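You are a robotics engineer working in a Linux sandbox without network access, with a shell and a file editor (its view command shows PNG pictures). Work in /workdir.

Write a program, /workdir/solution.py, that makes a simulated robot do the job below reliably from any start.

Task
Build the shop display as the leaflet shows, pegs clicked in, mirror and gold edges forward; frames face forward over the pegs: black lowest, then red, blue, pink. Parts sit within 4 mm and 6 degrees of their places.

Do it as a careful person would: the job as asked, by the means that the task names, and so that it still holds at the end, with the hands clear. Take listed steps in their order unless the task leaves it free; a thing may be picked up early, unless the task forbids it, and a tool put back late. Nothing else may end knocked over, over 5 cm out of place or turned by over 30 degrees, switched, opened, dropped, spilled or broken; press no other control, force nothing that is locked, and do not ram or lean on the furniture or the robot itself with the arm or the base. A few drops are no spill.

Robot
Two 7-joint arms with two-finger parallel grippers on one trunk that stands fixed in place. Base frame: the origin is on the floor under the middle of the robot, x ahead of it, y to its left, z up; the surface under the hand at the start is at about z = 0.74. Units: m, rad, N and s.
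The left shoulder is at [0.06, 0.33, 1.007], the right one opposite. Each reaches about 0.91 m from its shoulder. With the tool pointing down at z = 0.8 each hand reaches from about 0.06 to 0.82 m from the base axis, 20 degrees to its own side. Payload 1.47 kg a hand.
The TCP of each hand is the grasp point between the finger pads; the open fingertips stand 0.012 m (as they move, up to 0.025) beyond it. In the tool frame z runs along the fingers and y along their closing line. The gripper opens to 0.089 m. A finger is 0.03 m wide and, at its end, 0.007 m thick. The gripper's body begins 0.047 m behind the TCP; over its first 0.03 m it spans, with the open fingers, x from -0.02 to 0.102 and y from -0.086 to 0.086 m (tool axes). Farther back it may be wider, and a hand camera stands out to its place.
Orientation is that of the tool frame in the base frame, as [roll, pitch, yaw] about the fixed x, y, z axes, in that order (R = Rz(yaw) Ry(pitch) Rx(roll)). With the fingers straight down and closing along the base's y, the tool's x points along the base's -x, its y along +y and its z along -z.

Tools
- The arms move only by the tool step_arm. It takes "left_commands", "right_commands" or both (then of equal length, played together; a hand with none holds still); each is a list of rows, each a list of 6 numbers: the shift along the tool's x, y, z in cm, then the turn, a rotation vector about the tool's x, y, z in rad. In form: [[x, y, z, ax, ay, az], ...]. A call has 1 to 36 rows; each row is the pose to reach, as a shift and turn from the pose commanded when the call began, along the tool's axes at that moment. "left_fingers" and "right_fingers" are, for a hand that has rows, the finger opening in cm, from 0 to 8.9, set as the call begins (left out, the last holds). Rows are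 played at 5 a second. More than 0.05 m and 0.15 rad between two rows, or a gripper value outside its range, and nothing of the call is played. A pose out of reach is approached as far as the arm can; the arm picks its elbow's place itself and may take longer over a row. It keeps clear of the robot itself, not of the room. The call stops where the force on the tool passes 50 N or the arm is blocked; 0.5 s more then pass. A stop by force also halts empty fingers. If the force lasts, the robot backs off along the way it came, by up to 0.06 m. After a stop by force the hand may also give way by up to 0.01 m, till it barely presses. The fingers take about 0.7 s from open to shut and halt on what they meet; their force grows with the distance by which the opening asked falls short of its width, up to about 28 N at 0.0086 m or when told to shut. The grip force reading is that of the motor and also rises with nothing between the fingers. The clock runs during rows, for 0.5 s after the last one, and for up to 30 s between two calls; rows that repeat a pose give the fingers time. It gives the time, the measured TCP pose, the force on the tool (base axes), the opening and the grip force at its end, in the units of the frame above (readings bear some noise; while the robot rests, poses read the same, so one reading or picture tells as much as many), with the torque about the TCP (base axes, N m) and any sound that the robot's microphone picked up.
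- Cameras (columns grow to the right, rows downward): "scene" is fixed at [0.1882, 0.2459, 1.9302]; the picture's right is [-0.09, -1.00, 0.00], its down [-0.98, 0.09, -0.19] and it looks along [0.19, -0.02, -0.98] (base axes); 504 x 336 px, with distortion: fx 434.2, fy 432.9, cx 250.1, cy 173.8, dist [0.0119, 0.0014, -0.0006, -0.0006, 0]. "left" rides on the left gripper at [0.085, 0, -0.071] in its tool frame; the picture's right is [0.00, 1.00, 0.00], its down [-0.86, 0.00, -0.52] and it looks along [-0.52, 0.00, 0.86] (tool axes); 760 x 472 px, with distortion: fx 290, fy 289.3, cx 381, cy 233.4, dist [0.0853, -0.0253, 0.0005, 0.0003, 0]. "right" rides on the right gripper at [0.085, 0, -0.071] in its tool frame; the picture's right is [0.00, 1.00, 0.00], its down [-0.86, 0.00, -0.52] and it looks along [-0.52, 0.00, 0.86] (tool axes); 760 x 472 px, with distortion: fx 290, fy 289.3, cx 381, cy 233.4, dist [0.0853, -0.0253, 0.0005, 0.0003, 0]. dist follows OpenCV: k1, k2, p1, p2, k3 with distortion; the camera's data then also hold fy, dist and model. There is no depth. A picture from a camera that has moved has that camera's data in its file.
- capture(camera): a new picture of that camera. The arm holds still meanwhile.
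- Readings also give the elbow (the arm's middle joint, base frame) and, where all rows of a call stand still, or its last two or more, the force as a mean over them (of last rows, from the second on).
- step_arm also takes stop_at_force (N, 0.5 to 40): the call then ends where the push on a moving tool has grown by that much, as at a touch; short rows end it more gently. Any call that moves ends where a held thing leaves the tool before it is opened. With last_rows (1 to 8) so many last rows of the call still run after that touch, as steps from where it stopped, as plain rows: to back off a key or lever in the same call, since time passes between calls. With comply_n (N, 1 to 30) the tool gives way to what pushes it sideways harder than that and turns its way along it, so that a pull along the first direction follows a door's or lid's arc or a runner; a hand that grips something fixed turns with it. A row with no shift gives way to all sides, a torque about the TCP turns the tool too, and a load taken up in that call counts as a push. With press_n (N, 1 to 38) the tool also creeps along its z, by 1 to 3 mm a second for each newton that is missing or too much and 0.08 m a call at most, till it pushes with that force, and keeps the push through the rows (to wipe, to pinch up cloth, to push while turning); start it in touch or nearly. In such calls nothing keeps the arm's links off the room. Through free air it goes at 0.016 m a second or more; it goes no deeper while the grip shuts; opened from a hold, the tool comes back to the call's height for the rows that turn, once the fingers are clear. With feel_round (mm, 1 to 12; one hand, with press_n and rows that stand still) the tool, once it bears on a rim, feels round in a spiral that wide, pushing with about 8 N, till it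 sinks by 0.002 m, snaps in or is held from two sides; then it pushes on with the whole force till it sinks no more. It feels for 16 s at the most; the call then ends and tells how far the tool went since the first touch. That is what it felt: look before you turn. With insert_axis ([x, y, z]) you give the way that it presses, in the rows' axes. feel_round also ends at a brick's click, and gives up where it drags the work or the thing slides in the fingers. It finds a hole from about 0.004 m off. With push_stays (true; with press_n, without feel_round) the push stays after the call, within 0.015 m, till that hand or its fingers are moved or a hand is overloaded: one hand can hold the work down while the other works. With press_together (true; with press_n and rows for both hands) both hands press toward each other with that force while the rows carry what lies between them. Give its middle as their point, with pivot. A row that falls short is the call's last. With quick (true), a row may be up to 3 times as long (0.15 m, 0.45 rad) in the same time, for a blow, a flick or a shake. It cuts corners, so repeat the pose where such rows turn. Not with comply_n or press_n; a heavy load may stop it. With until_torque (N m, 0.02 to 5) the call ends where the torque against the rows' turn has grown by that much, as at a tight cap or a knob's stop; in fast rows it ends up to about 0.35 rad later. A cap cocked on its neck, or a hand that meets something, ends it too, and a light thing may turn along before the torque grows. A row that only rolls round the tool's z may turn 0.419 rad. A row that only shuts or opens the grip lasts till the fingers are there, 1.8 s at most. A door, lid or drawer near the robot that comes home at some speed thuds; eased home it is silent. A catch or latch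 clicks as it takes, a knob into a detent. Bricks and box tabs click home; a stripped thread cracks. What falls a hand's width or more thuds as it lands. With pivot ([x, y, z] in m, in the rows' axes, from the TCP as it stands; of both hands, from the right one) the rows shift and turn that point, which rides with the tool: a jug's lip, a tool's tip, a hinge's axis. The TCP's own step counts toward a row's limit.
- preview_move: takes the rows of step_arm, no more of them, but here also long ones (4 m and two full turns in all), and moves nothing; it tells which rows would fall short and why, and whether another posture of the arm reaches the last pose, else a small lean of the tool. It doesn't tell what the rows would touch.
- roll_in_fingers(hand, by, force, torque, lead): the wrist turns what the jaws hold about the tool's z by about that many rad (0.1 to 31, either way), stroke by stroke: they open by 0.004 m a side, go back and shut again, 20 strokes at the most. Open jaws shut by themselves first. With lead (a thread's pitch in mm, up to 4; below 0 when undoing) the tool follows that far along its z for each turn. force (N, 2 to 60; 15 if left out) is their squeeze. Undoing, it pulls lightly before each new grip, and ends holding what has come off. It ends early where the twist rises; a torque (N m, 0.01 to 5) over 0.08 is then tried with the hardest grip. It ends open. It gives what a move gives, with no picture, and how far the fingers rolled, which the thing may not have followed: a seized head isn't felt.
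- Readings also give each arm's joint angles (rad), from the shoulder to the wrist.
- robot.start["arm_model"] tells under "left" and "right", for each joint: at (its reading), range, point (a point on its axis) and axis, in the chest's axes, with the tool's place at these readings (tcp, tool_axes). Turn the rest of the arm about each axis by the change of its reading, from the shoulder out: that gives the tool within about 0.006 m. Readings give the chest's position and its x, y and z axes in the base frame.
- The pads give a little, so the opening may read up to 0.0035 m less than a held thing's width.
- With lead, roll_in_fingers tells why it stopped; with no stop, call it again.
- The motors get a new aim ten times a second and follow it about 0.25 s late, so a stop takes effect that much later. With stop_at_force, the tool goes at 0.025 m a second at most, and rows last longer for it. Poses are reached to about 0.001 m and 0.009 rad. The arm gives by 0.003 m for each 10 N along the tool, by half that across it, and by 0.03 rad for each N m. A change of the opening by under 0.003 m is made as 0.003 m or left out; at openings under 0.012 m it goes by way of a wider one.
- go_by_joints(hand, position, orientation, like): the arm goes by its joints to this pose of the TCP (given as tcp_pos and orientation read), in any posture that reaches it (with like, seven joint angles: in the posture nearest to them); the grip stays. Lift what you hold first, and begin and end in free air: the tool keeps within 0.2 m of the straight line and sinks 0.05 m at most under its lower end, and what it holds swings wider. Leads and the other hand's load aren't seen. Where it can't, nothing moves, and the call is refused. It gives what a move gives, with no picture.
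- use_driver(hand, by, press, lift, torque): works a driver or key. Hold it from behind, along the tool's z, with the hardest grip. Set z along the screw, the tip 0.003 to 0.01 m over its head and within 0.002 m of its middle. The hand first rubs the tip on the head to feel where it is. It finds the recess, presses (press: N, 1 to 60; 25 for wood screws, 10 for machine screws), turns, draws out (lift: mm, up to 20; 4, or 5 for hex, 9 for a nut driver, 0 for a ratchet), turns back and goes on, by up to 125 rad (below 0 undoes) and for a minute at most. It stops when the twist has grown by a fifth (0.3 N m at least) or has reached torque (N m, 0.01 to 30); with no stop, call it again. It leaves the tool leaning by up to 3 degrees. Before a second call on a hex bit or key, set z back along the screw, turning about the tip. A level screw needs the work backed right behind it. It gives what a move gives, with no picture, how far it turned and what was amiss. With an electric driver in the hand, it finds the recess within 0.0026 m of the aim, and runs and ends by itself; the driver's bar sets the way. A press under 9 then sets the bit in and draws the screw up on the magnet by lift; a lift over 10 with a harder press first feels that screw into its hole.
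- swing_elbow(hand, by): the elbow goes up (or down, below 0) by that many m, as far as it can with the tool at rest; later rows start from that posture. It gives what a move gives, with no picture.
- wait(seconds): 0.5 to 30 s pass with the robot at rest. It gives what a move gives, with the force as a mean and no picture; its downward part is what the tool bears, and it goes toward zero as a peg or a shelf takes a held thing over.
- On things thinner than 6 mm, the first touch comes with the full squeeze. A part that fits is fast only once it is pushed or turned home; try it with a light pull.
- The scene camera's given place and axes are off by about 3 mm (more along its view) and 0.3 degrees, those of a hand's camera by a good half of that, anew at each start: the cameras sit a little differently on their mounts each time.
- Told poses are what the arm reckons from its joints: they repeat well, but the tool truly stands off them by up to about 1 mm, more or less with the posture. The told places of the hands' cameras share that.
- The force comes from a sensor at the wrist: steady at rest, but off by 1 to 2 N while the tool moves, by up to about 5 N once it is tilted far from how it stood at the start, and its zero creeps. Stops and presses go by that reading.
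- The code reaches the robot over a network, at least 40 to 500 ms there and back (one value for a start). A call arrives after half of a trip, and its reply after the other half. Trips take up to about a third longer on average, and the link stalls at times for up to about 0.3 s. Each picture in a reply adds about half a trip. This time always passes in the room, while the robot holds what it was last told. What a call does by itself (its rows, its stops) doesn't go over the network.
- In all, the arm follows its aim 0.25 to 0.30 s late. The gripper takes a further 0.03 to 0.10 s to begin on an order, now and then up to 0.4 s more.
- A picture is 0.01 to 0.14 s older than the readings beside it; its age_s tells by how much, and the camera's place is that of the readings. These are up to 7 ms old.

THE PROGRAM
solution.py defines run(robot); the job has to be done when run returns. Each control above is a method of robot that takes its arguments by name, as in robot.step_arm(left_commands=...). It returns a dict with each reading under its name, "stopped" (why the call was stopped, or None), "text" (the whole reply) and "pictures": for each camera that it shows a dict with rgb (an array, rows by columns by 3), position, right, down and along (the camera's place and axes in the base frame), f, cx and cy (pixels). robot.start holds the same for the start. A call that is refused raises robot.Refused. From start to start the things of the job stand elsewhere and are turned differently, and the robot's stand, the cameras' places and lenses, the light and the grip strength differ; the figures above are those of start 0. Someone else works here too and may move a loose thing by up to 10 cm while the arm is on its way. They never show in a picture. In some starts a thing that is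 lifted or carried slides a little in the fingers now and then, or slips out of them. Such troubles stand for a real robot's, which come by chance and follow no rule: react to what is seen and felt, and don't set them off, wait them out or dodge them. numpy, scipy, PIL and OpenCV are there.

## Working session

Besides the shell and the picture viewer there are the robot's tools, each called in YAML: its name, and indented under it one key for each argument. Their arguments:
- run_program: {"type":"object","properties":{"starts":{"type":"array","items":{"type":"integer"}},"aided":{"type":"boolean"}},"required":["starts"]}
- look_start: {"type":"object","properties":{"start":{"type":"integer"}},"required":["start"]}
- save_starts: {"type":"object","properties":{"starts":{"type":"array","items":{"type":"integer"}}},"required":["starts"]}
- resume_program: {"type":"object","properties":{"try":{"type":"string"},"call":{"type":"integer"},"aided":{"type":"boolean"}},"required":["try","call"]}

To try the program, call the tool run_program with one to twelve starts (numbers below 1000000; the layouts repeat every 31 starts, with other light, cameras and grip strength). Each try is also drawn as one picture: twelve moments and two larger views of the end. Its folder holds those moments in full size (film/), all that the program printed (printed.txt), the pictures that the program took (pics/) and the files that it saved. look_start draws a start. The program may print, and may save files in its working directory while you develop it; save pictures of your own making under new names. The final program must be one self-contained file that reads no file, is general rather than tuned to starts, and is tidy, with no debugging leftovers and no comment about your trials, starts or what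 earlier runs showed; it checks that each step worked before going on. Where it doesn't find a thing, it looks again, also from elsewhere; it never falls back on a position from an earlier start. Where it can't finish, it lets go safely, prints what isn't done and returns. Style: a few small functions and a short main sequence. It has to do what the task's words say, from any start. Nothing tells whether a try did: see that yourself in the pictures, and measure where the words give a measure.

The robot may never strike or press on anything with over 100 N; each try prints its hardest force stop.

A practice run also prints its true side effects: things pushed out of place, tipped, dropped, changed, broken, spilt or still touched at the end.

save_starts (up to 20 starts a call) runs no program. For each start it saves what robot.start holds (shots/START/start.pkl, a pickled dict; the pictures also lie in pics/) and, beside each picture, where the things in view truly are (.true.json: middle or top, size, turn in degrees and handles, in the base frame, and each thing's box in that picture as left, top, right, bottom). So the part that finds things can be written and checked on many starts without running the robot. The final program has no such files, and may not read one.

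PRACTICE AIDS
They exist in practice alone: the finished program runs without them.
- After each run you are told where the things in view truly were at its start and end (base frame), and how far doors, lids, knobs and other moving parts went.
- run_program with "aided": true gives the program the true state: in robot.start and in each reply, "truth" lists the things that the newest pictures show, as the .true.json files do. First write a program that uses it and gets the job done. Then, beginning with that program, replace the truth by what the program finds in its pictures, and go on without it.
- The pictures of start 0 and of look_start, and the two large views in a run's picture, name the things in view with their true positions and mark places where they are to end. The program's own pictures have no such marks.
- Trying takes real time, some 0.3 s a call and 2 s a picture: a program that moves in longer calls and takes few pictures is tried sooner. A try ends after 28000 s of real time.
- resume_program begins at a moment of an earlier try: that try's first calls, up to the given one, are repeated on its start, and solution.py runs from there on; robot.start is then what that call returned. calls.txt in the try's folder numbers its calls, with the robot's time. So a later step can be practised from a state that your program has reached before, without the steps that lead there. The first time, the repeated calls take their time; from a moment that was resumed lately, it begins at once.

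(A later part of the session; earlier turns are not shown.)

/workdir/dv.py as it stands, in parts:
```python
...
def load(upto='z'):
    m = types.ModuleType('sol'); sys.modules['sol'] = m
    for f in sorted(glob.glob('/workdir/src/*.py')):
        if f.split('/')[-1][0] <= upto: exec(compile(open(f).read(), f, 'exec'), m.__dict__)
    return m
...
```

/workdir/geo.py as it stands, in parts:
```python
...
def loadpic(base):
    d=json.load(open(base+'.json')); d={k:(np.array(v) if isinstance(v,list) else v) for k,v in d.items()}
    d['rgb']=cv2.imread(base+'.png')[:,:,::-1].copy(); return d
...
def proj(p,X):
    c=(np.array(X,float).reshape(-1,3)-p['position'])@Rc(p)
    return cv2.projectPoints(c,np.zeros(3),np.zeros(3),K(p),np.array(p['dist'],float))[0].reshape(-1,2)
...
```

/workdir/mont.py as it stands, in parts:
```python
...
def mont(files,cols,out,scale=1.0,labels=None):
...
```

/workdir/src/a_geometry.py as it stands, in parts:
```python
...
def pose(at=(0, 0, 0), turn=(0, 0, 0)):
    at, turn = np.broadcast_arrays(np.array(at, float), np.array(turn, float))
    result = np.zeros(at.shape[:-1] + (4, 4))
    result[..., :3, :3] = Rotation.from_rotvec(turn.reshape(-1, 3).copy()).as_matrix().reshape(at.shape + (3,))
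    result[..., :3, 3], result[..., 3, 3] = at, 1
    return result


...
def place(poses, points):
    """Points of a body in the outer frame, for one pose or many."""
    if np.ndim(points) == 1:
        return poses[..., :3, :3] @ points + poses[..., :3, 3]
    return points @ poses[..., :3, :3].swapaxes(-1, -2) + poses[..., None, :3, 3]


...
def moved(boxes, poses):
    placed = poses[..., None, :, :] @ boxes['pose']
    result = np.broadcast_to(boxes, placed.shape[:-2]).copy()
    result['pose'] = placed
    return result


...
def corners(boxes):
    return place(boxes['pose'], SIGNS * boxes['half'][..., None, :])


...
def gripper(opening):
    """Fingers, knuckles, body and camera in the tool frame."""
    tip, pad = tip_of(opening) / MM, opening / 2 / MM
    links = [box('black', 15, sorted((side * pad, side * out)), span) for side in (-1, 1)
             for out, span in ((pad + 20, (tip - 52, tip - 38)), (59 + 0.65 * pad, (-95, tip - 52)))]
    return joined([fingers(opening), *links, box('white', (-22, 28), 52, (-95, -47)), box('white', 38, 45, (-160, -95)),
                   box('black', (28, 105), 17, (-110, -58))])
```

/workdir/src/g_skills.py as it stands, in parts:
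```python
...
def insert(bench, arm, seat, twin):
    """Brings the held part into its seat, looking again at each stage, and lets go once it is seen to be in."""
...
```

```bash
cd /workdir && cat src/e_bench.py src/f_plans.py
```

```text
# ---------------------------------------------------------------- keeping track of the bench

TOP = box('table', (-300, 1500), 1500, (0, TABLE / MM))
SEEN = 0.3  # The share of its edges from which a thing counts as seen.
STOCK = (  # Things that are looked for together, each with its place in the group (mm).
    [(KINDS['plinth'], (0, 0, 0))],
    [(Kind('panel rack', PANEL_RACK), (0, 0, 0)), *((KINDS['side panel'], (x, 0, 4)) for x in (-24, 24))],
    [(Kind('mirror rack', MIRROR_RACK), (0, 0, 0)), (KINDS['mirror'], (0, 0, 4)), (KINDS['name plate'], (0, -72, 6))],
    [(Kind('rails', RAILS), (0, 0, 0)), *((KINDS['shelf'], (0, 78 * k - 117, 12)) for k in range(4))],
    [(Kind('leaflet', LEAFLET), (0, 0, 0))],
    [(Kind('dish', DISH), (0, 0, 0))])
SINGLES = ['header', *(f'{paint} frame' for paint in FRAMES), *['peg'] * 4]
IN_RACK = {'header': pose((0, 0, TABLE + 6 * MM)), 'peg': pose((0, 0, TABLE + 12 * MM))}
LEVELS = TABLE + np.array([0, 12, 17, 20]) * MM


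@functools.cache
def shape_of(*seats):
    return Shape(*(moved(seat.kind.shape.boxes, seat.at) for seat in seats))


class Bench:
    """The arms, the things as they were last seen, and the seats of the display."""

    def __init__(self, robot):
        self.arms = [Arm(robot, side) for side in ('left', 'right')]
        self.seats, self.things, self.outline = leaflet_seats(), [], None

    @property
    def plinth(self):
        return self.seats[0].thing

    def other(self, arm):
        return self.arms[arm is self.arms[0]]

    def built(self):
        return [seat for seat in self.seats if seat.thing]

    def loose(self):
        seated = [seat.thing for seat in self.seats]
        return [thing for thing in self.things if len(thing.kind.grasps) and thing not in seated]

    def boxes(self, *without):
        return joined(thing.boxes() for thing in self.things if thing not in without and not thing.lost)

    def obstacles(self, arm):
        return joined([TOP, self.boxes(*(each.held for each in self.arms)), self.other(arm).boxes()])

    def sighted(self, thing):
        """The shape by which a thing is seen, and the boxes of all else. The plinth is seen with what is built on it."""
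        if thing is not self.plinth:
            return thing.kind.shape, self.boxes(thing)
        firm = [seat for seat in self.built() if seat.kind.push]
        return shape_of(*firm), self.boxes(*(seat.thing for seat in firm))

    def note(self, thing, where):
        thing.pose, thing.lost = where, False
        if thing is self.plinth:
            for seat in self.built():
                seat.thing.pose = where @ seat.at

    def look(self, arm):
        other = self.other(arm)
        return arm.view(arm.picture(), arm.pose, [moved(gripper(other.width), other.pose)])

    def travel(self, arm, goal, opening=None):
        """Takes a hand to a pose in free air, with the other arm out of the way unless it holds something."""
        other = self.other(arm)
        if not other.held and goal is not arm.home and offset(other.aim, other.home)[0] > 0.01:
            self.travel(other, other.home)
        narrower = opening if opening is not None and opening < arm.width else None
        for _ in range(4):
            poses = arm.route(goal, self.obstacles(arm))
            if poses is None:
                break
            arm.play(poses, narrower)
            if np.less(offset(arm.pose, goal), (2.5 * MM, 0.02)).all():
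                return opening is not None and narrower is None and arm.set_fingers(opening)
            arm.aim = arm.pose
        raise NoWay(f'the {arm.side} hand found no way')


def overview(bench):
    """Views of the whole bench from high above it, by each empty hand."""
    views = []
    for arm, outer, inner in zip(bench.arms, (0.55, -0.33), (0.22, -0.03)):
        shots = []
        for x, y, pitch in () if arm.held else ((0.38, inner, 0.35), (0.56, inner, 0), (0.56, outer, 0), (0.38, outer, 0.35)):
            bench.travel(arm, pointing_down(x, y, 1.11, pitch), 0.089)
            shots.append((arm.picture(), arm.pose))
        if bench.outline is None:
            arm.calibrate([picture for picture, _ in shots])
        views += [arm.view(*shot) for shot in shots]
    return views


def survey(bench, views):
    """Finds all things; those that don't show are marked as lost, to be looked for when they are needed."""
    bench.outline = bench_outline(views)

    def search(shape, resting):
        play = Play(shape.size / 20, 0.2, MM, 0.004)
        return find(shape, views, bench.boxes(), resting, play, lambda points: within(bench.outline, points) > -0.01)

    for group in STOCK:
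        places = [pose(np.multiply(at, MM)) for _, at in group]
        found = search(Shape(*(moved(kind.shape.boxes, at) for (kind, _), at in zip(group, places))), pose([TABLE * Z]))
        bench.things += [Thing(kind, found.pose @ at, found.share < 0.15) for (kind, _), at in zip(group, places)]
    bench.seats[0].thing = bench.things[0]
    for name in SINGLES:
        kind = KINDS[name]
        found = search(kind.shape, np.array([kind.resting[0]] * 2 + [IN_RACK.get(name, kind.resting[0])]))
        bench.things.append(Thing(kind, settled(kind, found.pose), found.share < SEEN))


def settled(kind, where):
    """The pose in which a thing lies exactly on a flat top, if it very nearly does."""
    centre = kind.shape.centre
    if kind.shape is PEG and abs(where[2, 2]) < 0.9:
        where = where @ pose(turn=-math.atan2(where[2, 0], where[2, 1]) * Z)
    for rest in (kind.resting[:, None] @ kind.twins[:2] if kind.shape is not PEG else kind.resting).reshape(-1, 4, 4):
        up = where[:3, :3] @ rest[2, :3]
        drops = LEVELS + place(rest, centre)[2] - TABLE - place(where, centre)[2]
        if up[2] > math.cos(0.08) and np.abs(drops).min() < 2.5 * MM:
            return nudged(where, centre, np.r_[drops[np.abs(drops).argmin()] * Z, np.cross(up, Z)])
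    return where


def track(bench, thing, views, far=0.006):
    """Measures a thing again near its last place, and tells whether it is there."""
    shape, others = bench.sighted(thing)
    starts = [thing.pose] if thing is bench.plinth else [thing.pose, turned_round(shape, thing.pose)]
    loose = 8 if thing.fallen else 1
    play = Play(3 * MM, 0.6 * MM / shape.size * 10, loose * MM, loose * 0.4 * MM / shape.size)
    roam = Play(far, 4 * MM / shape.size + far, *((3 * MM, 0.1) if thing.fallen else (0, 0)))
    found = refit(shape, views, others, starts, play, roam)
    if found.share > SEEN:
        bench.note(thing, found.pose if thing is bench.plinth else settled(thing.kind, found.pose))
    return found.share > SEEN


def track_held(bench, arm, view):
    """Measures how the held thing sits between the pads, where it may have slid."""
    thing, across = arm.held, arm.pose[:3, 1]
    shape, wobble = thing.kind.shape, thing.kind.wobble
    play, roam = Play(2 * MM, 2.5 * MM / shape.size, wobble * 0.04, wobble, across), Play(5 * MM, 0.1, 0, wobble, across)
    found = refit(shape, [view], bench.boxes(thing), [arm.pose @ arm.grip], play, roam)
    if found.share > SEEN:
        thing.pose, arm.grip = found.pose, inverse(arm.pose) @ found.pose
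    return found.share > SEEN


def look_at(bench, points, distance, earlier=(), arms=None):
    """A view of these points from a side that shows them and that the earlier views were not taken from."""
    centre, count, choices = points.mean(0), 150, []
    leans = RANDOM.normal(size=(count, 3)) * (0.4, 0.4, 0)
    turns = pose(turn=leans) @ pose(turn=np.outer(RANDOM.uniform(0, 2 * math.pi, count), Z)) @ pointing_down(0, 0, 0)
    for arm in arms or [arm for arm in bench.arms if not arm.held]:
        tools = pose(centre - place(turns @ arm.mount, distance * unit(Z - 0.15 * Y))) @ turns
        (joints, reached), eyes = arm.chain.solve(tools), place(tools, arm.mount[:3, 3])
        obstacles = joined([TOP, bench.boxes(arm.held)])
        reached &= clearance(np.hstack([moved(arm.hand(), tools), arm.chain.links(joints)]), obstacles) > 0.025
        for tool, angles, eye in zip(tools[reached], joints[reached], eyes[reached]):
            hidden = np.mean(cast(eye, points - eye, obstacles)[0] < 1 - 0.025 / distance)
            alike = sum(max(0, 0.9 - length(unit(eye - centre) - unit(view.camera[:3, 3] - centre))) for view in earlier)
            effort = np.abs(angles - arm.joints).max() + 3 * (offset(arm.aim, arm.home)[0] < 0.01)
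            choices.append((6 * hidden + 5 * alike + 2 * abs(unit(eye - centre)[2] - 0.8) + 0.4 * effort, arm, tool))
    for _, arm, tool in sorted(choices, key=lambda choice: choice[0])[:4]:
        with contextlib.suppress(NoWay):
            bench.travel(arm, tool)
            return bench.look(arm)
    raise Trouble('no place to look from')


def look_round(bench, points, distance, count=2):
    views = []
    for _ in range(count):
        views.append(look_at(bench, points, distance, views))
    return views


def tumbled(kind, highest):
    """Ways in which a dropped thing may lie: flat on a top, or askew on other things."""
    count = 600
    askew = RANDOM.random((count, 1)) < 0.5
    poses = pose(turn=RANDOM.normal(size=(count, 3)) * 0.5 * askew) @ RANDOM.choice(np.r_[kind.resting, [np.eye(4)]], count)
    levels = np.where(RANDOM.random(count) < 0.7, RANDOM.choice(LEVELS[[0, 0, 0, 2]], count), RANDOM.uniform(TABLE, highest, count))
    return pose(np.outer(levels - place(poses, kind.shape.corners)[..., 2].min(1), Z)) @ poses


def seek(bench, thing):
    """Looks for a lost thing round its last place, then all over the bench, and makes sure of it from nearby."""
    shape, others = bench.sighted(thing)
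    last = np.r_[thing.centre()[:2], TABLE + 0.02]
    for radius, fallen in ((0.16, thing.fallen), (0.3, True), (2, False), (2, True)):
        thing.fallen = fallen and thing is not bench.plinth
        views = overview(bench) if radius > 1 else look_round(bench, last + SIGNS * (0.05, 0.05, 0), 0.2 + radius * 0.7)
        near = others[length(others['pose'][:, :2, 3] - last[:2]) < radius]
        resting = tumbled(thing.kind, corners(near)[..., 2].max(initial=TABLE)) if thing.fallen else thing.kind.resting
        play = Play(shape.size / 20, 0.2, *((0.01, 0.3) if thing.fallen else (MM, 0.004)))
        found = find(shape, views, others, resting if thing.fallen else np.r_[resting[:1], [thing.pose]], play,
                     lambda points: (length(points[:, :2] - last[:2]) < radius) & (within(bench.outline, points) > -0.02))
        if found.share > 0.6 * SEEN:
            thing.pose = found.pose
            if track(bench, thing, look_round(bench, place(found.pose, shape.corners[::5]), 0.15 + shape.size / 2)):
                return
    raise Trouble(f'the {thing.kind.name} is nowhere to be seen')


# ---------------------------------------------------------------- choosing hands and grasps

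HOVER = 0.05
HANDOVER_COST, ASIDE_COST = 7, 5


@dataclass
class Hold:
    arm: Arm
    grasp: np.void


@dataclass
class Plan:
    """How a thing is picked, and either where it is put aside or how it gets to its seat."""
    cost: float = math.inf
    first: Hold = None
    spot: np.ndarray = None
    twin: np.ndarray = None
    second: Hold = None
    meeting: np.ndarray = None


def way_out(tools):
    """The steepest way up along the pads."""
    return unit(Z - tools[..., 2:3, 1] * tools[..., :3, 1] - 0.02 * tools[..., :3, 2])


def strain(joints):
    """A cost for a nearly stretched arm and for a wrist near the end of its turn."""
    return 4 * np.maximum(0, 1 - joints[:, 3]) + 3 * np.maximum(0, np.abs(joints[:, 6]) - 2.6)


def hold_costs(arms, places, grasps, taking, obstacles):
    """By arm, place and grasp: the cost of taking or leaving a part there; infinite where the hand can't."""
    tools = (places[:, None] @ grasps['entry' if taking else 'tool']).reshape(-1, 4, 4)
    hands = moved(grasps['taking' if taking else 'leaving'], places[:, None]).reshape(len(tools), -1)
    lowest = hands['pose'][..., 2, 3] - (np.abs(hands['pose'][..., 2, :3]) * hands['half']).sum(-1)
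    live, gaps, ways = np.flatnonzero(lowest.min(1) > TABLE + 0.5 * MM), np.full(len(tools), 6 * MM), way_out(tools)
    for rise in (0, 0.008, 0.018, 0.032, HOVER):
        if len(live):
            gaps[live] = np.minimum(gaps[live], clearance(moved(hands[live], pose(rise * ways[live])), obstacles, 6 * MM))
            live = live[gaps[live] > 0.5 * MM]
    costs = np.full((len(arms), len(tools)), math.inf)
    for row, arm in zip(costs, arms if len(live) else ()):
        joints, reached = arm.chain.solve(tools[live])
        above, reached_above = arm.chain.solve(pose(HOVER * ways[live]) @ tools[live], joints)
        reached &= reached_above & (clearance(arm.chain.links(joints), joined([TOP, obstacles]), MM) > 0)
        row[live[reached]] = (np.maximum(strain(joints), strain(above)) + 3 * (1 - gaps[live] / (6 * MM)) ** 2)[reached]
    return costs.reshape(len(arms), len(places), -1) + grasps['cost']


def cheapest(costs, count):
    """The indices of the lowest finite costs."""
    order = np.argsort(costs, axis=None)[:count]
    return list(zip(*np.unravel_index(order[np.isfinite(costs.ravel()[order])], costs.shape)))


class Seating:
    """For each arm and grasp: what it costs to get the held part into its seat, if need be by the other hand."""

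    def __init__(self, bench, seat, obstacles):
        self.grasps, twins = seat.kind.grasps, seat.kind.twins
        costs = hold_costs(bench.arms, bench.plinth.pose @ seat.at @ twins, self.grasps, False, obstacles) + seat.shunned[:, None]
        self.twins, self.direct = twins[costs.argmin(1)], costs.min(1)
        self.costs, self.takers = self.direct.copy(), np.full(self.direct.shape, -1)
        square = np.abs(self.grasps['entry'] - self.grasps['tool']).max((1, 2)) < 1e-6
        for hand, taker in cheapest(np.where(square, self.direct, math.inf), 24):
            gaps = clearance(self.grasps['leaving'], self.grasps['taking'][taker], 6 * MM)
            apart = self.grasps['tool'][:, :3, 2] @ self.grasps['tool'][taker, :3, 2] < 0.4
            costs = HANDOVER_COST + self.direct[hand, taker] + self.grasps['cost'] + 3 * (1 - gaps / (6 * MM)) ** 2
            better = apart & (gaps > 1.5 * MM) & (costs < self.costs[1 - hand])
            self.costs[1 - hand, better], self.takers[1 - hand, better] = costs[better], taker


def meeting_place(bench, thing, first, second):
    """A low pose of the part, over a clear piece of the bench, in which both hands can hold it; or None."""
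    count, holds = 400, (first, second)
    backs = [-hold.grasp['tool'][:3, 2] for hold in holds]
    across = unit(backs[0] - backs[1]) * first.arm.sign
    up = unit(np.cross(np.cross(across, backs[0] + backs[1] + 0.01 * first.grasp['tool'][:3, 0]), across))
    upright = inverse(pose_of(np.cross(across, up), across, up, thing.kind.shape.centre))
    places = pose(RANDOM.uniform((0.33, -0.25, 0.79), (0.62, 0.25, 1.08), (count, 3)), RANDOM.normal(size=(count, 3)) * 0.35) @ upright
    obstacles, centres = joined([TOP, bench.boxes(thing)]), place(places, thing.kind.shape.centre)
    below = moved(box('grey', 50, 50, (0, 100)), pose(centres * (1, 1, 0) + TABLE * Z))
    costs = 12 * centres[:, 2] - 30 * clearance(below, obstacles[1:], 0.06) + 30 * np.maximum(0, 0.15 - within(bench.outline, centres))
    costs[clearance(moved(thing.kind.shape.boxes, places), obstacles) < 0.025] = math.inf
    links = []
    for hold in holds:
        tools = places @ hold.grasp['tool']
        for back in (HOVER, 0):
            joints, reached = hold.arm.chain.solve(tools @ pose(-back * Z))
            bodies = np.hstack([moved(hold.grasp['taking'][:11], pose(-back * tools[:, :3, 2]) @ places), hold.arm.chain.links(joints)])
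            costs += np.where(reached & (clearance(bodies, obstacles) > 0.025), strain(joints) / 2, math.inf)
        links.append(bodies[:, 11:])
    return next((places[k] for k, in cheapest(costs, 30) if clearance(links[0][[k]], links[1][k])[0] > 0.02), None)


def plan_seating(bench, thing, picks, seating):
    for hand, grasp in cheapest(picks + seating.costs, 4):
        first, taker = Hold(bench.arms[hand], seating.grasps[grasp]), seating.takers[hand, grasp]
        plan = Plan((picks + seating.costs)[hand, grasp], first, twin=seating.twins[hand, grasp])
        if taker >= 0:
            plan.second, plan.twin = Hold(bench.arms[1 - hand], seating.grasps[taker]), seating.twins[1 - hand, taker]
            plan.meeting = meeting_place(bench, thing, first, plan.second)
        if taker < 0 or plan.meeting is not None:
            return plan
    return Plan()


def free_spots(bench, thing, obstacles, count):
    """Resting poses of a thing on clear pieces of the bench, away from its edge."""
    kind, tries = thing.kind, 25 * count
    at = RANDOM.uniform(np.r_[bench.outline.min(0), 0], (0.78, bench.outline[:, 1].max(), 0), (tries, 3))
    spots = pose(at, np.outer(RANDOM.uniform(0, 2 * math.pi, tries), Z)) @ RANDOM.choice(kind.resting[:kind.safe], tries)
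    spots = spots[within(bench.outline, place(spots, kind.hull['pose'][0, :3, 3] + SIGNS * kind.hull['half'])).min(1) > 0.035]
    return spots[clearance(moved(kind.hull, spots), obstacles) > 0.025][:count]


def plan_aside(bench, thing, picks, seating, later):
    """Puts a thing where it can be taken to its seat from, with the later obstacles round it."""
    now, grasps = bench.boxes(thing), thing.kind.grasps
    firsts = np.unique([grasp for row in picks for grasp, in cheapest(row, 8)])
    spots = free_spots(bench, thing, joined([now, later]), 240)
    if not len(firsts) or not len(spots):
        return Plan()
    puts = hold_costs(bench.arms, spots, grasps[firsts], False, now) + picks[:, None, firsts]
    keep = [k for k, in cheapest(puts.min((0, 2)) + 3 * RANDOM.random(len(spots)), 100)]
    ups = np.unique(spots[:, 2, :3].round(2), axis=0)
    from_above = (grasps['entry'][:, :3, 2] @ ups.T).min(1) < -0.2
    seconds = np.unique([grasp for row in seating.costs for grasp, in cheapest(np.where(from_above, row, math.inf), 14)])
    if not keep or not len(seconds):
        return Plan()
    onward = (hold_costs(bench.arms, spots[keep], grasps[seconds], True, later) + seating.costs[:, None, seconds]).min((0, 2))
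    edge = 20 * np.maximum(0, 0.12 - within(bench.outline, spots[keep, :3, 3]))
    costs = ASIDE_COST + puts[:, keep] + (onward + edge + length((spots[keep] - thing.pose)[:, :2, 3]))[:, None]
    for hand, spot, grasp in cheapest(costs, 1):
        return Plan(costs[hand, spot, grasp], Hold(bench.arms[hand], grasps[firsts[grasp]]), spots[keep[spot]])
    return Plan()


def pick_costs(bench, thing, obstacles):
    return hold_costs(bench.arms, thing.pose[None], thing.kind.grasps, True, obstacles)[:, 0] + thing.shunned


def best_plan(bench, thing, seating):
    obstacles = bench.boxes(thing)
    picks = pick_costs(bench, thing, obstacles)
    plan = plan_seating(bench, thing, picks, seating)
    if plan.cost > picks.min() + ASIDE_COST + seating.costs.min() + 2:
        plan = min(plan, plan_aside(bench, thing, picks, seating, obstacles), key=lambda each: each.cost)
    return plan
```

```bash
cd /workdir && cat src/g_skills.py src/h_run.py dev/off.py dv.py /tmp/s.py; ls runs; nproc; free -g
```

```text
# ---------------------------------------------------------------- picking, handing over and seating

def raised(where, height):
    return pose(height * Z) @ where


def close_on(arm, thing, grasp):
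    """Shuts the fingers on a thing, which the pads draw to their middle."""
    arm.set_fingers(0)
    if abs(arm.width - grasp['width']) > 2.5 * MM + thing.kind.wobble * 0.08:
        raise Trouble(f'the fingers missed the {thing.kind.name}')
    meant = inverse(grasp['tool'])
    error = place(inverse(arm.pose) @ thing.pose, grasp['at']) - place(meant, grasp['at'])
    arm.held, arm.grip = thing, pose(error * (1, 0, 1)) @ meant


def let_go(arm, away=None):
    """Opens the fingers a little and draws the hand back."""
    arm.held = None
    arm.set_fingers(arm.width + RELEASE)
    arm.shift(HOVER * (way_out(arm.aim) if away is None else away), 0.012)


def pick(bench, thing, hold):
    arm, grasp, planned = hold.arm, hold.grasp, thing.pose

    def goal(back=0):
        tool = thing.pose @ grasp['entry']
        return pose(back * way_out(tool)) @ tool

    def look_again(tolerance):
        view = bench.look(arm)
        thing.lost = not track(bench, thing, [view])
        if thing.lost or offset(thing.pose @ grasp['entry'], planned @ grasp['entry'], 0.02 * Z)[0] > tolerance:
            raise Trouble(f'the {thing.kind.name} is not where it was')
        return view

    bench.travel(arm, goal(HOVER), grasp['opening'])
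    view = look_again(0.012)
    for other in bench.loose():
        if other is not thing and not other.lost and clearance(moved(grasp['taking'], thing.pose)[None], other.boxes())[0] < 0.015:
            track(bench, other, [view])
    if np.isinf(hold_costs([arm], thing.pose[None], grasp[None], True, bench.boxes(thing))):
        raise Trouble(f'there is no room round the {thing.kind.name}')
    planned = thing.pose
    try:
        arm.play(np.r_[straight(arm.aim, goal(HOVER), 0.005), straight(goal(HOVER), goal(), 0.005)], stop_at_force=6)
        look_again(0.005)
        if offset(arm.pose, goal())[0] > 1.2 * MM and not arm.slide(goal(), 0.003, stop_at_force=6)['stopped']:
            arm.pose = arm.pose
        if offset(arm.pose, goal())[0] > 3 * MM:
            raise Trouble(f'the fingers met something at the {thing.kind.name}')
        close_on(arm, thing, grasp)
    except Trouble:
        arm.set_fingers(grasp['opening'])
        arm.shift(HOVER * way_out(arm.aim))
        raise
    thing.fallen = False
    arm.shift(0.04 * Z, 0.008)


def hand_over(bench, thing, plan):
    giver, taker, grasp = plan.first.arm, plan.second.arm, plan.second.grasp
    bench.travel(giver, plan.meeting @ inverse(giver.grip))
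    track_held(bench, giver, bench.look(giver))
    bench.travel(taker, thing.pose @ grasp['tool'] @ pose(-0.035 * Z), grasp['opening'])
    giver.check_load(giver.wait())
    play = Play(1.5 * MM, 0.02, 1.5 * MM, 0.02)
    found = refit(thing.kind.shape, [bench.look(taker)], bench.boxes(thing), [thing.pose], play, replace(play, shift=4 * MM, lift=4 * MM))
    thing.pose = found.pose if found.share > SEEN else thing.pose
    goal = thing.pose @ grasp['tool']
    try:
        taker.play(np.r_[straight(taker.aim, goal @ pose(-0.03 * Z), 0.005), straight(goal @ pose(-0.03 * Z), goal, 0.005)], stop_at_force=5)
        close_on(taker, thing, grasp)
    except Trouble:
        taker.set_fingers(grasp['opening'])
        taker.shift(-HOVER * taker.aim[:3, 2])
        raise
    let_go(giver, -giver.aim[:3, 2])
    taker.check_load(taker.wait())


def put_down(bench, arm, spot):
    thing = arm.held
    bench.travel(arm, raised(spot, 0.03) @ inverse(arm.grip))
    track_held(bench, arm, bench.look(arm))
    goal = spot @ inverse(arm.grip)
    arm.play(np.r_[straight(arm.aim, raised(goal, 0.008), 0.005), straight(raised(goal, 0.008), raised(goal, -0.5 * MM), 0.002)],
             stop_at_force=3)
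    let_go(arm)
    thing.pose = settled(thing.kind, thing.pose)
    thing.lost = thing.fallen = not track(bench, thing, [bench.look(arm)])


def seat_pose(bench, seat, views):
    """Where a seat is, going by the whole display and then by the parts that bear it; None if they don't show."""
    if not (track(bench, bench.plinth, views, 0.004) or track(bench, bench.plinth, views, 0.05)):
        return None
    others, play = bench.boxes(*(each.thing for each in seat.on)), Play(MM, 0.004, 0.5 * MM, 0.006)
    found = fit(shape_of(*seat.on), views, others, bench.plinth.pose, play)
    return (found.pose if found.share > SEEN else bench.plinth.pose) @ seat.at


def misfit(thing, where):
    """How far a thing is from a pose, as a share of what is allowed."""
    apart, angles = offset(thing.pose, where @ thing.kind.twins, thing.kind.shape.centre)
    angles = math.acos(min(1, thing.pose[:3, 2] @ where[:3, 2])) / 3 if thing.kind.shape is PEG else angles
    return np.maximum(apart / (3 * MM), angles / 0.075).min()


def insert(bench, arm, seat, twin):
    """Brings the held part into its seat, looking again at each stage, and lets go once it is seen to be in."""
    thing, kind, where = arm.held, seat.kind, bench.plinth.pose @ seat.at

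    def goal(above, ahead=kind.sidestep):
        return where @ pose(np.array([0, -ahead, above]) * MM) @ twin @ inverse(arm.grip)

    def look_again():
        nonlocal where
        view = bench.look(arm)
        track_held(bench, arm, view)
        seen = seat_pose(bench, seat, [view])
        if seen is None:
            arm.shift(0.04 * Z)
            seek(bench, bench.plinth, [arm])
        where = bench.plinth.pose @ seat.at if seen is None else seen

    for _ in range(6):
        bench.travel(arm, goal(kind.depth + 26))
        look_again()
        if offset(arm.aim, goal(kind.depth + 26))[0] > 0.014:
            continue
        arm.play(np.r_[straight(arm.aim, goal(kind.depth + 20), 0.005), straight(goal(kind.depth + 20), goal(kind.depth + 5), 0.005)],
                 stop_at_force=5)
        look_again()
        if offset(arm.aim, goal(kind.depth + 5))[0] < 0.007:
            mouth = goal(kind.depth + 3, 0)
            arm.play(np.r_[straight(arm.aim, mouth, 0.002), [mouth], straight(mouth, goal(-MM / MM, 0), 0.002)], stop_at_force=4)
            if kind.push and (thing.pose - where)[2, 3] > 1 * MM + (twin[2, 3]):
                arm.feel_down(kind.push)
            look_again()
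            if misfit(thing, where) < 1:
                return let_go(arm)
        if offset(arm.aim, goal(0))[0] < 0.1:
            arm.shift(max(0, (goal(kind.depth + 26) - arm.aim)[2, 3]) * Z, 0.006)
    raise Trouble(f'the {kind.name} does not go into its place')


def click_in(bench, arm, seat):
    """Presses a peg with the shut fingertips, harder each time, until it clicks."""
    top = place(bench.plinth.pose @ seat.at, 21 * MM * Z)
    touch = pose(top + tip_of(0) * Z - arm.aim[:3, 3]) @ arm.aim
    arm.slide(raised(touch, 0.025))
    arm.set_fingers(0)
    arm.slide(raised(touch, 0.005), 0.007)
    clicked = any('snap' in arm.slide(raised(touch, -0.022), 0.002, stop_at_force=force)['text'] for force in (16, 26, 34, 40))
    arm.slide(raised(touch, HOVER))
    arm.set_fingers(0.03)
    return clicked


def sits_right(bench, seat, thing, views):
    """Measures a part against its seat."""
    where = seat_pose(bench, seat, views)
    shape = thing.kind.shape
    play = Play(2.5 * MM, 5 * MM / shape.size, 2.5 * MM, 2.5 * MM / shape.size)
    found = refit(shape, views, bench.boxes(thing), [thing.pose], play, replace(play, shift=4 * MM, lift=4 * MM))
    if found.share > SEEN:
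        thing.pose = found.pose
    return where is not None and found.share > SEEN and misfit(thing, where) < 1


def confirm(bench, seat, thing, views):
    """Enters a part in its seat if these views, or else two closer ones, show it there. If not, it counts as loose again."""
    seat.thing = None
    points = place(bench.plinth.pose @ seat.at, thing.kind.shape.corners[::5])
    if sits_right(bench, seat, thing, views) or sits_right(bench, seat, thing, look_round(bench, points, 0.15 + thing.kind.shape.size / 2)):
        seat.thing = thing
        bench.note(bench.plinth, bench.plinth.pose)
    else:
        thing.lost = thing.fallen = True
    return seat.thing is thing


# ---------------------------------------------------------------- the job

def display_before(bench, seat):
    """The boxes of all that will stand in the display when this seat's turn comes."""
    earlier = bench.seats[:bench.seats.index(seat)]
    return joined(moved(each.kind.shape.boxes, bench.plinth.pose @ each.at) for each in earlier)


def carry_out(bench, thing, plan, seat):
    pick(bench, thing, plan.first)
    if plan.spot is not None:
        return put_down(bench, plan.first.arm, plan.spot)
    if plan.second:
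        hand_over(bench, thing, plan)
    arm = (plan.second or plan.first).arm
    insert(bench, arm, seat, plan.twin)
    if thing.kind.shape is PEG and not click_in(bench, arm, seat):
        print('no click was heard from the peg')
    if not confirm(bench, seat, thing, [bench.look(arm)]):
        raise Trouble(f'the {thing.kind.name} does not sit right')


def empty_hands(bench):
    """Puts down whatever a hand still holds, on the cheapest free spot."""
    for arm in bench.arms:
        if arm.held:
            thing, grasp = arm.held, np.zeros(1, GRASP)
            grasp['tool'], grasp['leaving'] = inverse(arm.grip), moved(swept_hand(arm.width, arm.width + RELEASE), inverse(arm.grip))
            spots = free_spots(bench, thing, bench.boxes(thing), 300, thing.pose)
            for _, spot, _ in cheapest(hold_costs([arm], spots, grasp, False, bench.boxes(thing)), 4):
                with contextlib.suppress(Trouble):
                    if arm.held:
                        put_down(bench, arm, spots[spot])


def fill(bench, seat):
    """Gets a part of the right kind into a seat, in as many goes as that takes."""
    for _ in range(10):
        candidates = sorted((thing for thing in bench.loose() if thing.kind is seat.kind), key=lambda thing: (thing.lost, thing.pose[0, 3]))
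        thing, plan = candidates[0], Plan()
        try:
            for each in [thing for thing in bench.loose() if thing.lost and thing.fallen] or candidates[:thing.lost]:
                seek(bench, each)
            seating = Seating(bench, seat, bench.boxes(*candidates))
            for thing in candidates:
                plan = Plan() if thing.lost else best_plan(bench, thing, seating)
                if plan.first:
                    break
            else:
                raise Trouble(f'there is no way to take a {seat.kind.name} to its place')
            carry_out(bench, thing, plan, seat)
        except Trouble as trouble:
            print(trouble)
            empty_hands(bench)
        if seat.thing:
            return True
    return False


def run(robot):
    cv2.setNumThreads(1)
    bench = Bench(robot)
    survey(bench, overview(bench))
    for seat in bench.seats[1:]:
        if not fill(bench, seat):
            break
    for arm in bench.arms:
        bench.travel(arm, arm.home)
    missing = [seat.kind.name for seat in bench.seats if not seat.thing]
    print('not done: ' + ', '.join(missing) if missing else 'the display is built')
# offline planner test with perfect perception
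import sys; sys.path.insert(0,'/workdir')
from dv import *; from truth import things; import time,pickle
S=load('h'); np.set_printoptions(precision=2,suppress=True,linewidth=170)
def scene(s):
    class R: start=pickle.load(open(f'/workdir/shots/{s}/start.pkl','rb'))
    B=S.Bench(R); B.outline,L=pickle.load(open(f'/workdir/view/sv{s}.pkl','rb'))
    B.outline=cv2.convexHull(np.r_[B.outline,B.outline-[0.75,0]*(B.outline[:,:1]>B.outline[:,0].max()-0.05)].astype('f4'))[:,0]
    kinds={**S.KINDS,**{k.name:k for g in S.STOCK for k,_ in g}}
    B.things=[S.Thing(kinds[n],p,l) for n,p,l in L]; B.seats[0].thing=B.things[0]
    TT=[true_pose(S,t) for t in things(s)]
    for t in B.things:
        if t.lost:
            key=[k for k in('header','frame','peg') if k in t.kind.name]
            for kk,_,T in TT:
                if [kk]==key and min(np.linalg.norm(o.centre()-S.place(T,t.kind.shape.centre)) for o in B.things if not o.lost and key[0] in o.kind.name or o is B.things[0])>0.016:
                    t.pose=S.settled(t.kind,T); t.lost=False; break
    for a in B.arms: a.aim=a.pose=a.home; a.joints=a.chain.solve(a.home[None])[0][0]
    return B
def desc(t,p):
    g=p.first.grasp; z=(t.pose@g['entry'])[2,2]
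    return f"{p.first.arm.side[0]}{'~' if abs(g['entry']-g['tool']).max()>1e-6 else ''}{np.degrees(np.arccos(-z)):.0f}"+('A' if p.spot is not None else 'H' if p.second else '')+f":{p.cost:.0f}"
if __name__=='__main__':
  for s in map(int,sys.argv[1:]):
    B=scene(s); line=f'{s:2d}'; t0=time.time()
    for seat in B.seats[1:]:
        C=sorted([t for t in B.loose() if t.kind is seat.kind],key=lambda t:(t.lost,t.pose[0,3])); out=''
        st=S.Seating(B,seat,B.boxes(*C)); t=C[0]
        for k in range(3):
            for t in C:
                p=S.Plan() if t.lost else S.best_plan(B,t,st)
                if p.first: break
            else:
                t=C[0]; free=np.isfinite(S.pick_costs(B,t,S.box('grey',1,1,1))).any()
                out+='?' if t.lost else 'SEAT!' if np.isinf(st.costs).all() else 'PLAN!' if np.isfinite(S.pick_costs(B,t,B.boxes(t))).any() else 'BLOCK!' if free else 'FAR!'; break
            out+=desc(t,p)+'>'*(p.spot is not None)
            if p.spot is None: break
            t.pose=p.spot; C=[t]
        seat.thing=t; t.lost=False; B.note(B.plinth,B.plinth.pose); line+=f' {seat.kind.name[:2].upper()} {out}'
    print(line,f'{time.time()-t0:.0f}s',flush=True)
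# dev helpers: load the source parts as one module, truth poses, overlays
import glob, numpy as np, cv2, math, types, sys
def load(upto='z'):
    m = types.ModuleType('sol'); sys.modules['sol'] = m
    for f in sorted(glob.glob('/workdir/src/*.py')):
        if f.split('/')[-1][0] <= upto: exec(compile(open(f).read(), f, 'exec'), m.__dict__)
    return m
def true_pose(S, t):
    n = t['name']; yaw = math.radians(t['yaw']); c = np.array(t['centre'], float)
    for key, shape, off in (('plinth', S.PLINTH, 0), ('side', S.PANEL, -math.pi / 2), ('shelf', S.SHELF, 0), ('mirror', S.MIRROR, 0), ('header', S.HEADER, 0), ('plate', S.PLATE, 0)):
        if key in n:
            T = S.pose(turn=[0, 0, yaw + off]); T[:3, 3] = c - T[:3, :3] @ shape.centre
            T[2, 3] = t['foot_top_z'][0]
            return key, shape, T
    if 'frame' in n: return 'frame', S.FRAMES['blue'], S.pose([c[0], c[1], t['foot_top_z'][0]], [0, 0, yaw])
    if 'peg' in n:
        T = S.pose(turn=[0, 0, yaw]) @ S.pose(turn=[0, math.radians(t['tilt']), 0]); T[:3, 3] = c + [0, 0, 0.0005] - T[:3, :3] @ S.PEG.centre
        return 'peg', S.PEG, T
def green_level(pics):
    c = np.concatenate([p['rgb'][::4, ::4].reshape(-1, 3) for p in pics]).astype(float)
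    m = (c[:, 1] > 1.35 * c[:, 0]) & (c[:, 1] > 1.05 * c[:, 2]) & (c[:, 1] > 60)
    return np.percentile(c[m, 1], 75)
def cam_pose(S, p): return S.pose_of(p['right'], p['down'], p['along'], p['position'])
def overlay(S, v, items, others=None, sc=2, reach=3):
    im = cv2.resize(v.rgb[:, :, ::-1].copy(), None, fx=sc, fy=sc, interpolation=cv2.INTER_CUBIC)
    pt = lambda u: tuple(np.round(((u + 0.5) * sc - 0.5) * 16).astype(int))
    for shape, T in items:
        o = S.Outline(v, shape, T, S.joined([]) if others is None else others)
        if len(o.at) < 1: continue
        seen, clear = o.measure(T, reach); px = v.project(S.place(T, o.at))[0]
        for a, b, c in zip(px, seen, clear):
            cv2.circle(im, pt(a), 16, (0, 255, 255) if c > 0.3 else (0, 0, 255), -1, cv2.LINE_AA, 4)
            if c > 0.3: cv2.line(im, pt(a), pt(b), (255, 0, 255), 1, cv2.LINE_AA, 4)
    return im[::-1, ::-1].copy()
def survey_views(S, s, which=slice(2, None)):
    import pickle; from data import survey
    st = pickle.load(open(f'/workdir/shots/{s}/start.pkl', 'rb')); P = survey(s); cal = {}
    for c in ('left', 'right'):
        T = S.pose(st[c + '_tcp_pos'], S.Rotation.from_euler('xyz', st[c + '_orientation']).as_rotvec())
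        m = S.inverse(T) @ cam_pose(S, st['pictures'][c]); pics = [p for k, p in P[2:] if k == c]; g = (160 / green_level(pics)) ** 0.8
        cal[c] = m, S.calibrated(m, [S.View(p, m, S.joined([]), g) for p in pics[:3]], 0.0888), g
    def view(c, p, w=0.0888):
        m, mm, g = cal[c]; tool = cam_pose(S, p) @ S.inverse(m)
        v = S.View(p, tool @ mm, S.moved(S.gripper(w)[:-1], tool), g); v.tool = tool; return v
    return [view(c, p) for c, p in P[which]], view
import sys; sys.path.insert(0,'/workdir')
from dv import *; from truth import things; import time,pickle
S=load('e'); np.set_printoptions(precision=1,suppress=True,linewidth=170); cv2.setNumThreads(1)
for s in map(int,sys.argv[1:]):
    class R: start=pickle.load(open(f'/workdir/shots/{s}/start.pkl','rb'))
    V,_=survey_views(S,s); TT=[true_pose(S,t) for t in things(s)]; B=S.Bench(R); t0=time.time(); S.survey(B,V); line=f'{s:2d}'
    for t in B.things:
        key=[k for k in('plinth','side','shelf','mirror','header','plate','frame','peg') if k in t.kind.name and 'rack' not in t.kind.name]; c=t.kind.shape.centre*(key!=['frame'])
        if t.lost: line+=f' | {t.kind.name} LOST'; continue
        C=[T for kk,_,T in TT if [kk]==key]
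        if C:
            T=min(C,key=lambda T:np.linalg.norm(S.place(T,c)-S.place(t.pose,c))); d=np.linalg.norm(S.place(T,c)-S.place(t.pose,c))*1000
            a=np.degrees(np.arccos(np.clip(T[:3,2]@t.pose[:3,2],-1,1))) if key==['peg'] else min(np.degrees(S.offset(T@w,t.pose)[1]) for w in t.kind.twins)
            if (d>4 or a>(15 if key==['peg'] else 3)) and not(key==['peg'] and d>25): line+=f' | {t.kind.name} {d:.0f}/{a:.0f}'
    print(line,f'{time.time()-t0:.0f}s',flush=True)
    pickle.dump((B.outline,[(t.kind.name,t.pose,t.lost) for t in B.things]),open(f'/workdir/view/sv{s}.pkl','wb'))
002_start1
004_start6
005_start6
006_start6
007_start6
008_start0
008_start2
008_start4
008_start6
009_start1
009_start10
009_start11
009_start15
009_start17
009_start2
009_start25
009_start27
009_start3
009_start6
009_start7
009_start9
010_start0
010_start12
010_start13
010_start14
010_start16
010_start21
010_start28
010_start30
010_start4
010_start5
010_start6
010_start8
011_start14
011_start18
011_start19
011_start20
011_start21
011_start22
011_start23
011_start24
011_start26
011_start29
011_start4
012_start0
012_start1
012_start2
012_start4
013_start0
013_start1
2
               total        used        free      shared  buff/cache   available
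Mem:               3           0           3           0           0           3
Swap:              0           0           0
```

View /workdir/start0/pics/000_scene.png

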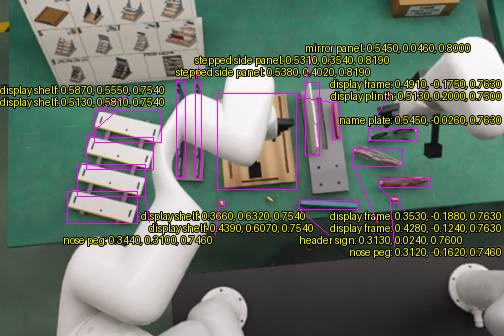

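```bash
cd /workdir && ls runs/006_start6/pics runs/007_start6/pics | grep png | tr '\n' ' '; cat dev/t3.py dev/t4.py; cat mont.py geo.py; ls view | tr '\n' ' '
```

```text
000_left.png 000_right.png 000_scene.png 000_left.png 000_right.png 000_scene.png 007_right.png 009_right.png 012_right.png 026_left.png 027_right.png import time
def run(robot):
    b = Bot(robot); L = b.left; R = b.right
    t0 = time.time()
    L.move([0.3, 0.3, 1.15]); R.move([0.3, -0.3, 1.15])
    # left tool down, closing along base x; right camera looks at it along +y
    jump(L, [0.4, 0.12, 1.1], rz(math.pi / 2) @ DOWN)
    Rr = frame([0, math.cos(0.5455), -math.sin(0.5455)], [-1, 0, 0])
    if abs((Rr @ np.array([-0.519, 0, 0.855]))[2]) > 0.1: Rr = frame([0, math.cos(0.5455), -math.sin(0.5455)], [1, 0, 0])
    jump(R, np.array([0.4, -0.13, 1.19]) - Rr @ CAM_AT, Rr)
    R.look(); L.grip(0.013, 5); R.look()
    L.move([0.4, 0.12, 1.1], rz(math.pi) @ DOWN); R.look()
    print(time.time() - t0)
    R.move(R.p + [0, -0.1, 0])
    L.grip(0.03); R.grip(0.013)
    c = np.array([0.4, 0.0, 1.1])
    RL = frame([0, -1, -1], [1, 0, 0]); RR = frame([0, 1, -1], [1, 0, 0])
    if RL[2, 0] < 0: RL = RL @ rz(math.pi)
    if RR[2, 0] < 0: RR = RR @ rz(math.pi)
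    jump(L, c - 0.12 * RL[:, 2], RL); jump(R, c - 0.025 * RR[:, 2] - 0.0 * RR[:, 0], RR)
    for d in (0.08, 0.06, 0.05, 0.045, 0.042):
        r = L.move(c - d * RL[:, 2], RL, step=0.01)
        print(d, (c - L.p) @ RL[:, 2], L.force, notes(r))
    L.look(); R.look()
    print(robot.preview_move(left_commands=[[0, 0, k * 0.2, 0, 0, 0] for k in range(1, 15)]))
    print(time.time() - t0)
import time
def run(robot):
    b = Bot(robot); L = b.left
    def T(name, f):
        t, c = time.time(), b.last['clock']; r = f()
        print(name, round(time.time() - t, 1), 'robot', round(b.last['clock'] - c, 1), end='; ')
    print(time.strftime('%X'))
    T('move', lambda: L.move(L.p + [0, 0, 0.08]))
    T('wait', lambda: b.call('wait', seconds=4))
    T('look', lambda: b.call('capture', camera='left'))
    T('look', lambda: b.call('capture', camera='left'))
    T('scene', lambda: b.call('capture', camera='scene'))
    T('move', lambda: L.move(L.p + [0, 0.1, 0], step=0.005))
    T('look', lambda: b.call('capture', camera='left'))
    T('preview', lambda: robot.preview_move(left_commands=[[0, 0, k * 2.0, 0, 0, 0] for k in range(1, 8)]))
    T('jump', lambda: b.call('go_by_joints', hand='left', position=[0.4, 0.3, 1.1], orientation=[3.1416, 0, -1.57]))
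    print(time.strftime('%X'))
import sys,cv2,numpy as np
def mont(files,cols,out,scale=1.0,labels=None):
    ims=[cv2.imread(f) if isinstance(f,str) else f for f in files]
    if scale!=1: ims=[cv2.resize(i,None,fx=scale,fy=scale,interpolation=cv2.INTER_AREA if scale<1 else cv2.INTER_CUBIC) for i in ims]
    h=max(i.shape[0] for i in ims);w=max(i.shape[1] for i in ims)
    rows=(len(ims)+cols-1)//cols
    M=np.zeros((rows*h,cols*w,3),np.uint8)
    for k,i in enumerate(ims):
        i=i.copy()
        if labels: cv2.putText(i,str(labels[k]),(4,18),0,0.6,(0,255,255),2)
        M[k//cols*h:k//cols*h+i.shape[0],k%cols*w:k%cols*w+i.shape[1]]=i
    cv2.imwrite(out,M)
import numpy as np, cv2, json, pickle
def loadpic(base):
    d=json.load(open(base+'.json')); d={k:(np.array(v) if isinstance(v,list) else v) for k,v in d.items()}
    d['rgb']=cv2.imread(base+'.png')[:,:,::-1].copy(); return d
def K(p): return np.array([[p['f'],0,p['cx']],[0,p['fy'],p['cy']],[0,0,1.]])
def Rc(p): return np.array([p['right'],p['down'],p['along']]).T
def rays(p,uv):
    n=cv2.undistortPoints(np.array(uv,float).reshape(-1,1,2),K(p),np.array(p['dist'],float)).reshape(-1,2)
    return np.c_[n,np.ones(len(n))]@Rc(p).T
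def onz(p,uv,z):
    r=rays(p,uv); return p['position']+r*((z-p['position'][2])/r[:,2:3])
def proj(p,X):
    c=(np.array(X,float).reshape(-1,3)-p['position'])@Rc(p)
    return cv2.projectPoints(c,np.zeros(3),np.zeros(3),K(p),np.array(p['dist'],float))[0].reshape(-1,2)
def tri(pics,uvs):
    A=np.zeros((3,3));b=np.zeros(3)
    for p,uv in zip(pics,uvs):
        r=rays(p,[uv])[0]; r/=np.linalg.norm(r); M=np.eye(3)-np.outer(r,r); A+=M; b+=M@p['position']
    return np.linalg.solve(A,b)
a.png b.png c.png m1.png m2.png m3.png sv0.pkl sv1.pkl sv10.pkl sv11.pkl sv12.pkl sv13.pkl sv14.pkl sv15.pkl sv16.pkl sv17.pkl sv18.pkl sv19.pkl sv2.pkl sv20.pkl sv21.pkl sv22.pkl sv23.pkl sv24.pkl sv25.pkl sv26.pkl sv27.pkl sv28.pkl sv29.pkl sv3.pkl sv30.pkl sv4.pkl sv5.pkl sv6.pkl sv7.pkl sv8.pkl sv9.pkl 
```

```bash
cd /workdir && cat > /tmp/g.py <<'E'
import sys; sys.path.insert(0,'/workdir')
from dv import *; from geo import *; from mont import mont
S=load('a')
out=[]
for name,T,w in (('007',S.pose([0.4,0.12,1.1],[0,0,math.pi/2])@S.pose(turn=[0,math.pi,0]),0.0889),('009',S.pose([0.4,0.12,1.1],[0,0,math.pi/2])@S.pose(turn=[0,math.pi,0]),0.013),('012',S.pose([0.4,0.12,1.1],[0,0,math.pi])@S.pose(turn=[0,math.pi,0]),0.013)):
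    p=loadpic(f'runs/007_start6/pics/{name}_right'); sc=3
    im=cv2.resize(p['rgb'][:,:,::-1].copy(),None,fx=sc,fy=sc,interpolation=cv2.INTER_CUBIC)
    im=(255*(im/255.)**0.6).astype(np.uint8)
    for C in S.corners(S.moved(S.gripper(w),T)):
        uv=proj(p,C)*sc
        cv2.polylines(im,[cv2.convexHull(np.rint(uv).astype(np.int32))],True,(0,0,255),1,cv2.LINE_AA)
    c=(proj(p,S.place(T,np.array([0,0,-0.06])))[0]*sc).astype(int)
    out.append(im[max(0,c[1]-400):c[1]+400,c[0]-380:c[0]+380][::-1,::-1] if p['down'][2]>0 else im[max(0,c[1]-400):c[1]+400,c[0]-380:c[0]+380])
mont(out,3,'view/a.png',0.85)
E
OMP_NUM_THREADS=1 python /tmp/g.py
```

```text
(no output)
```

View /workdir/view/a.png

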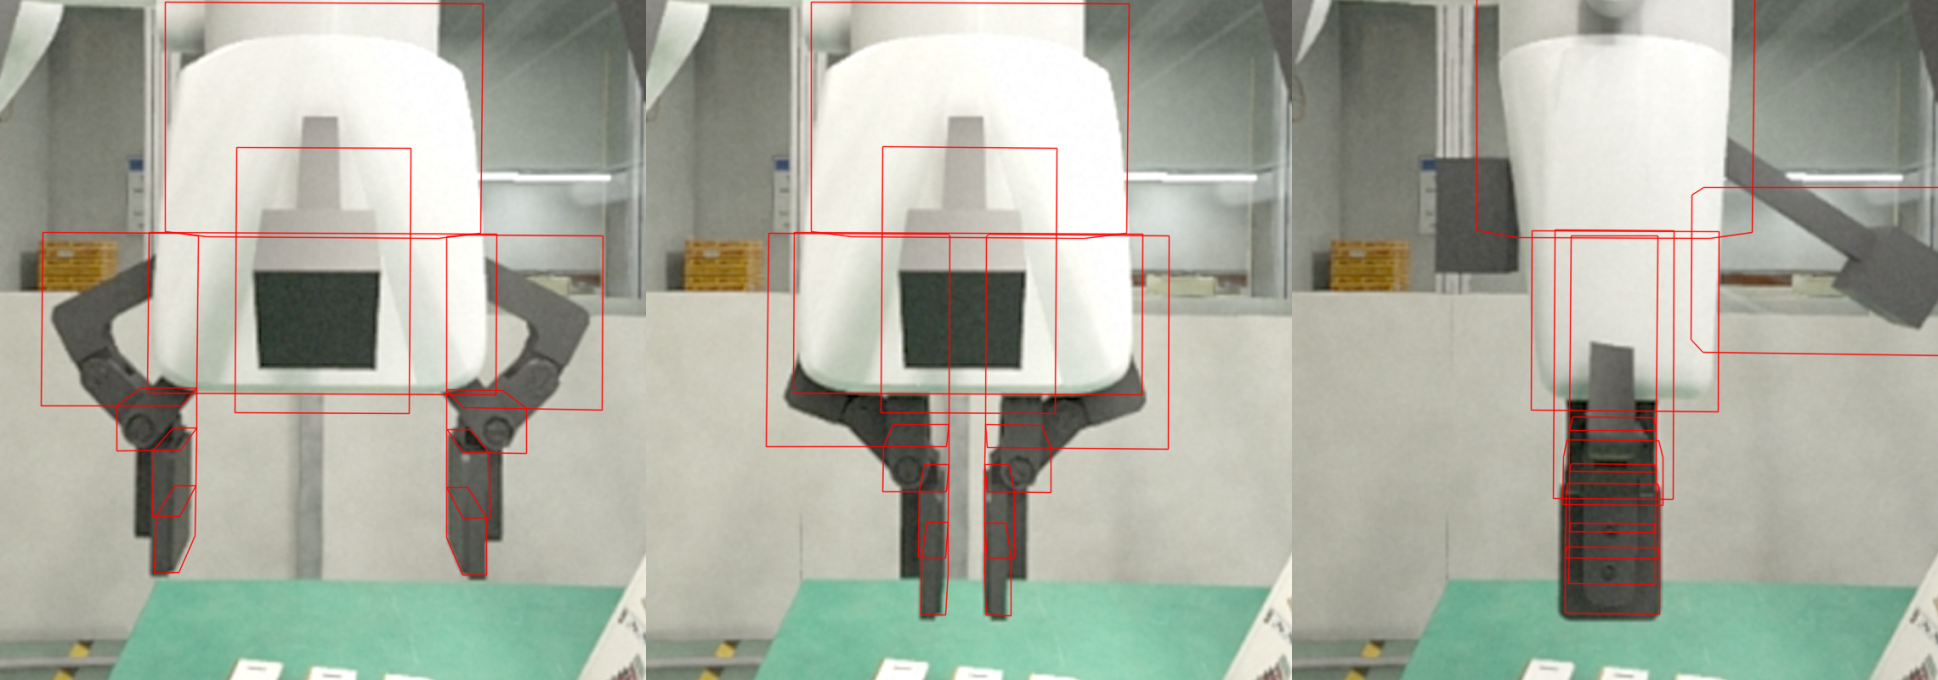

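```bash
cd /workdir && python - <<'E'
from mont import mont
import cv2,numpy as np
f=['runs/007_start6/pics/012_right.png','runs/007_start6/pics/026_left.png','runs/007_start6/pics/027_right.png','runs/007_start6/pics/009_right.png']
mont([(255*(cv2.imread(x)/255.)**0.7).astype(np.uint8) for x in f],2,'view/a.png',1.2)
E
ls runs/007_start6/film runs/007_start6
```

```text
runs/007_start6:
calls.txt
film
film.png
pics
printed.txt
solution.py

runs/007_start6/film:
00_0s.png
01_7s.png
02_7s.png
03_13s.png
04_19s.png
05_19s.png
06_24s.png
07_24s.png
08_31s.png
09_37s.png
10_37s.png
11_37s.png
```

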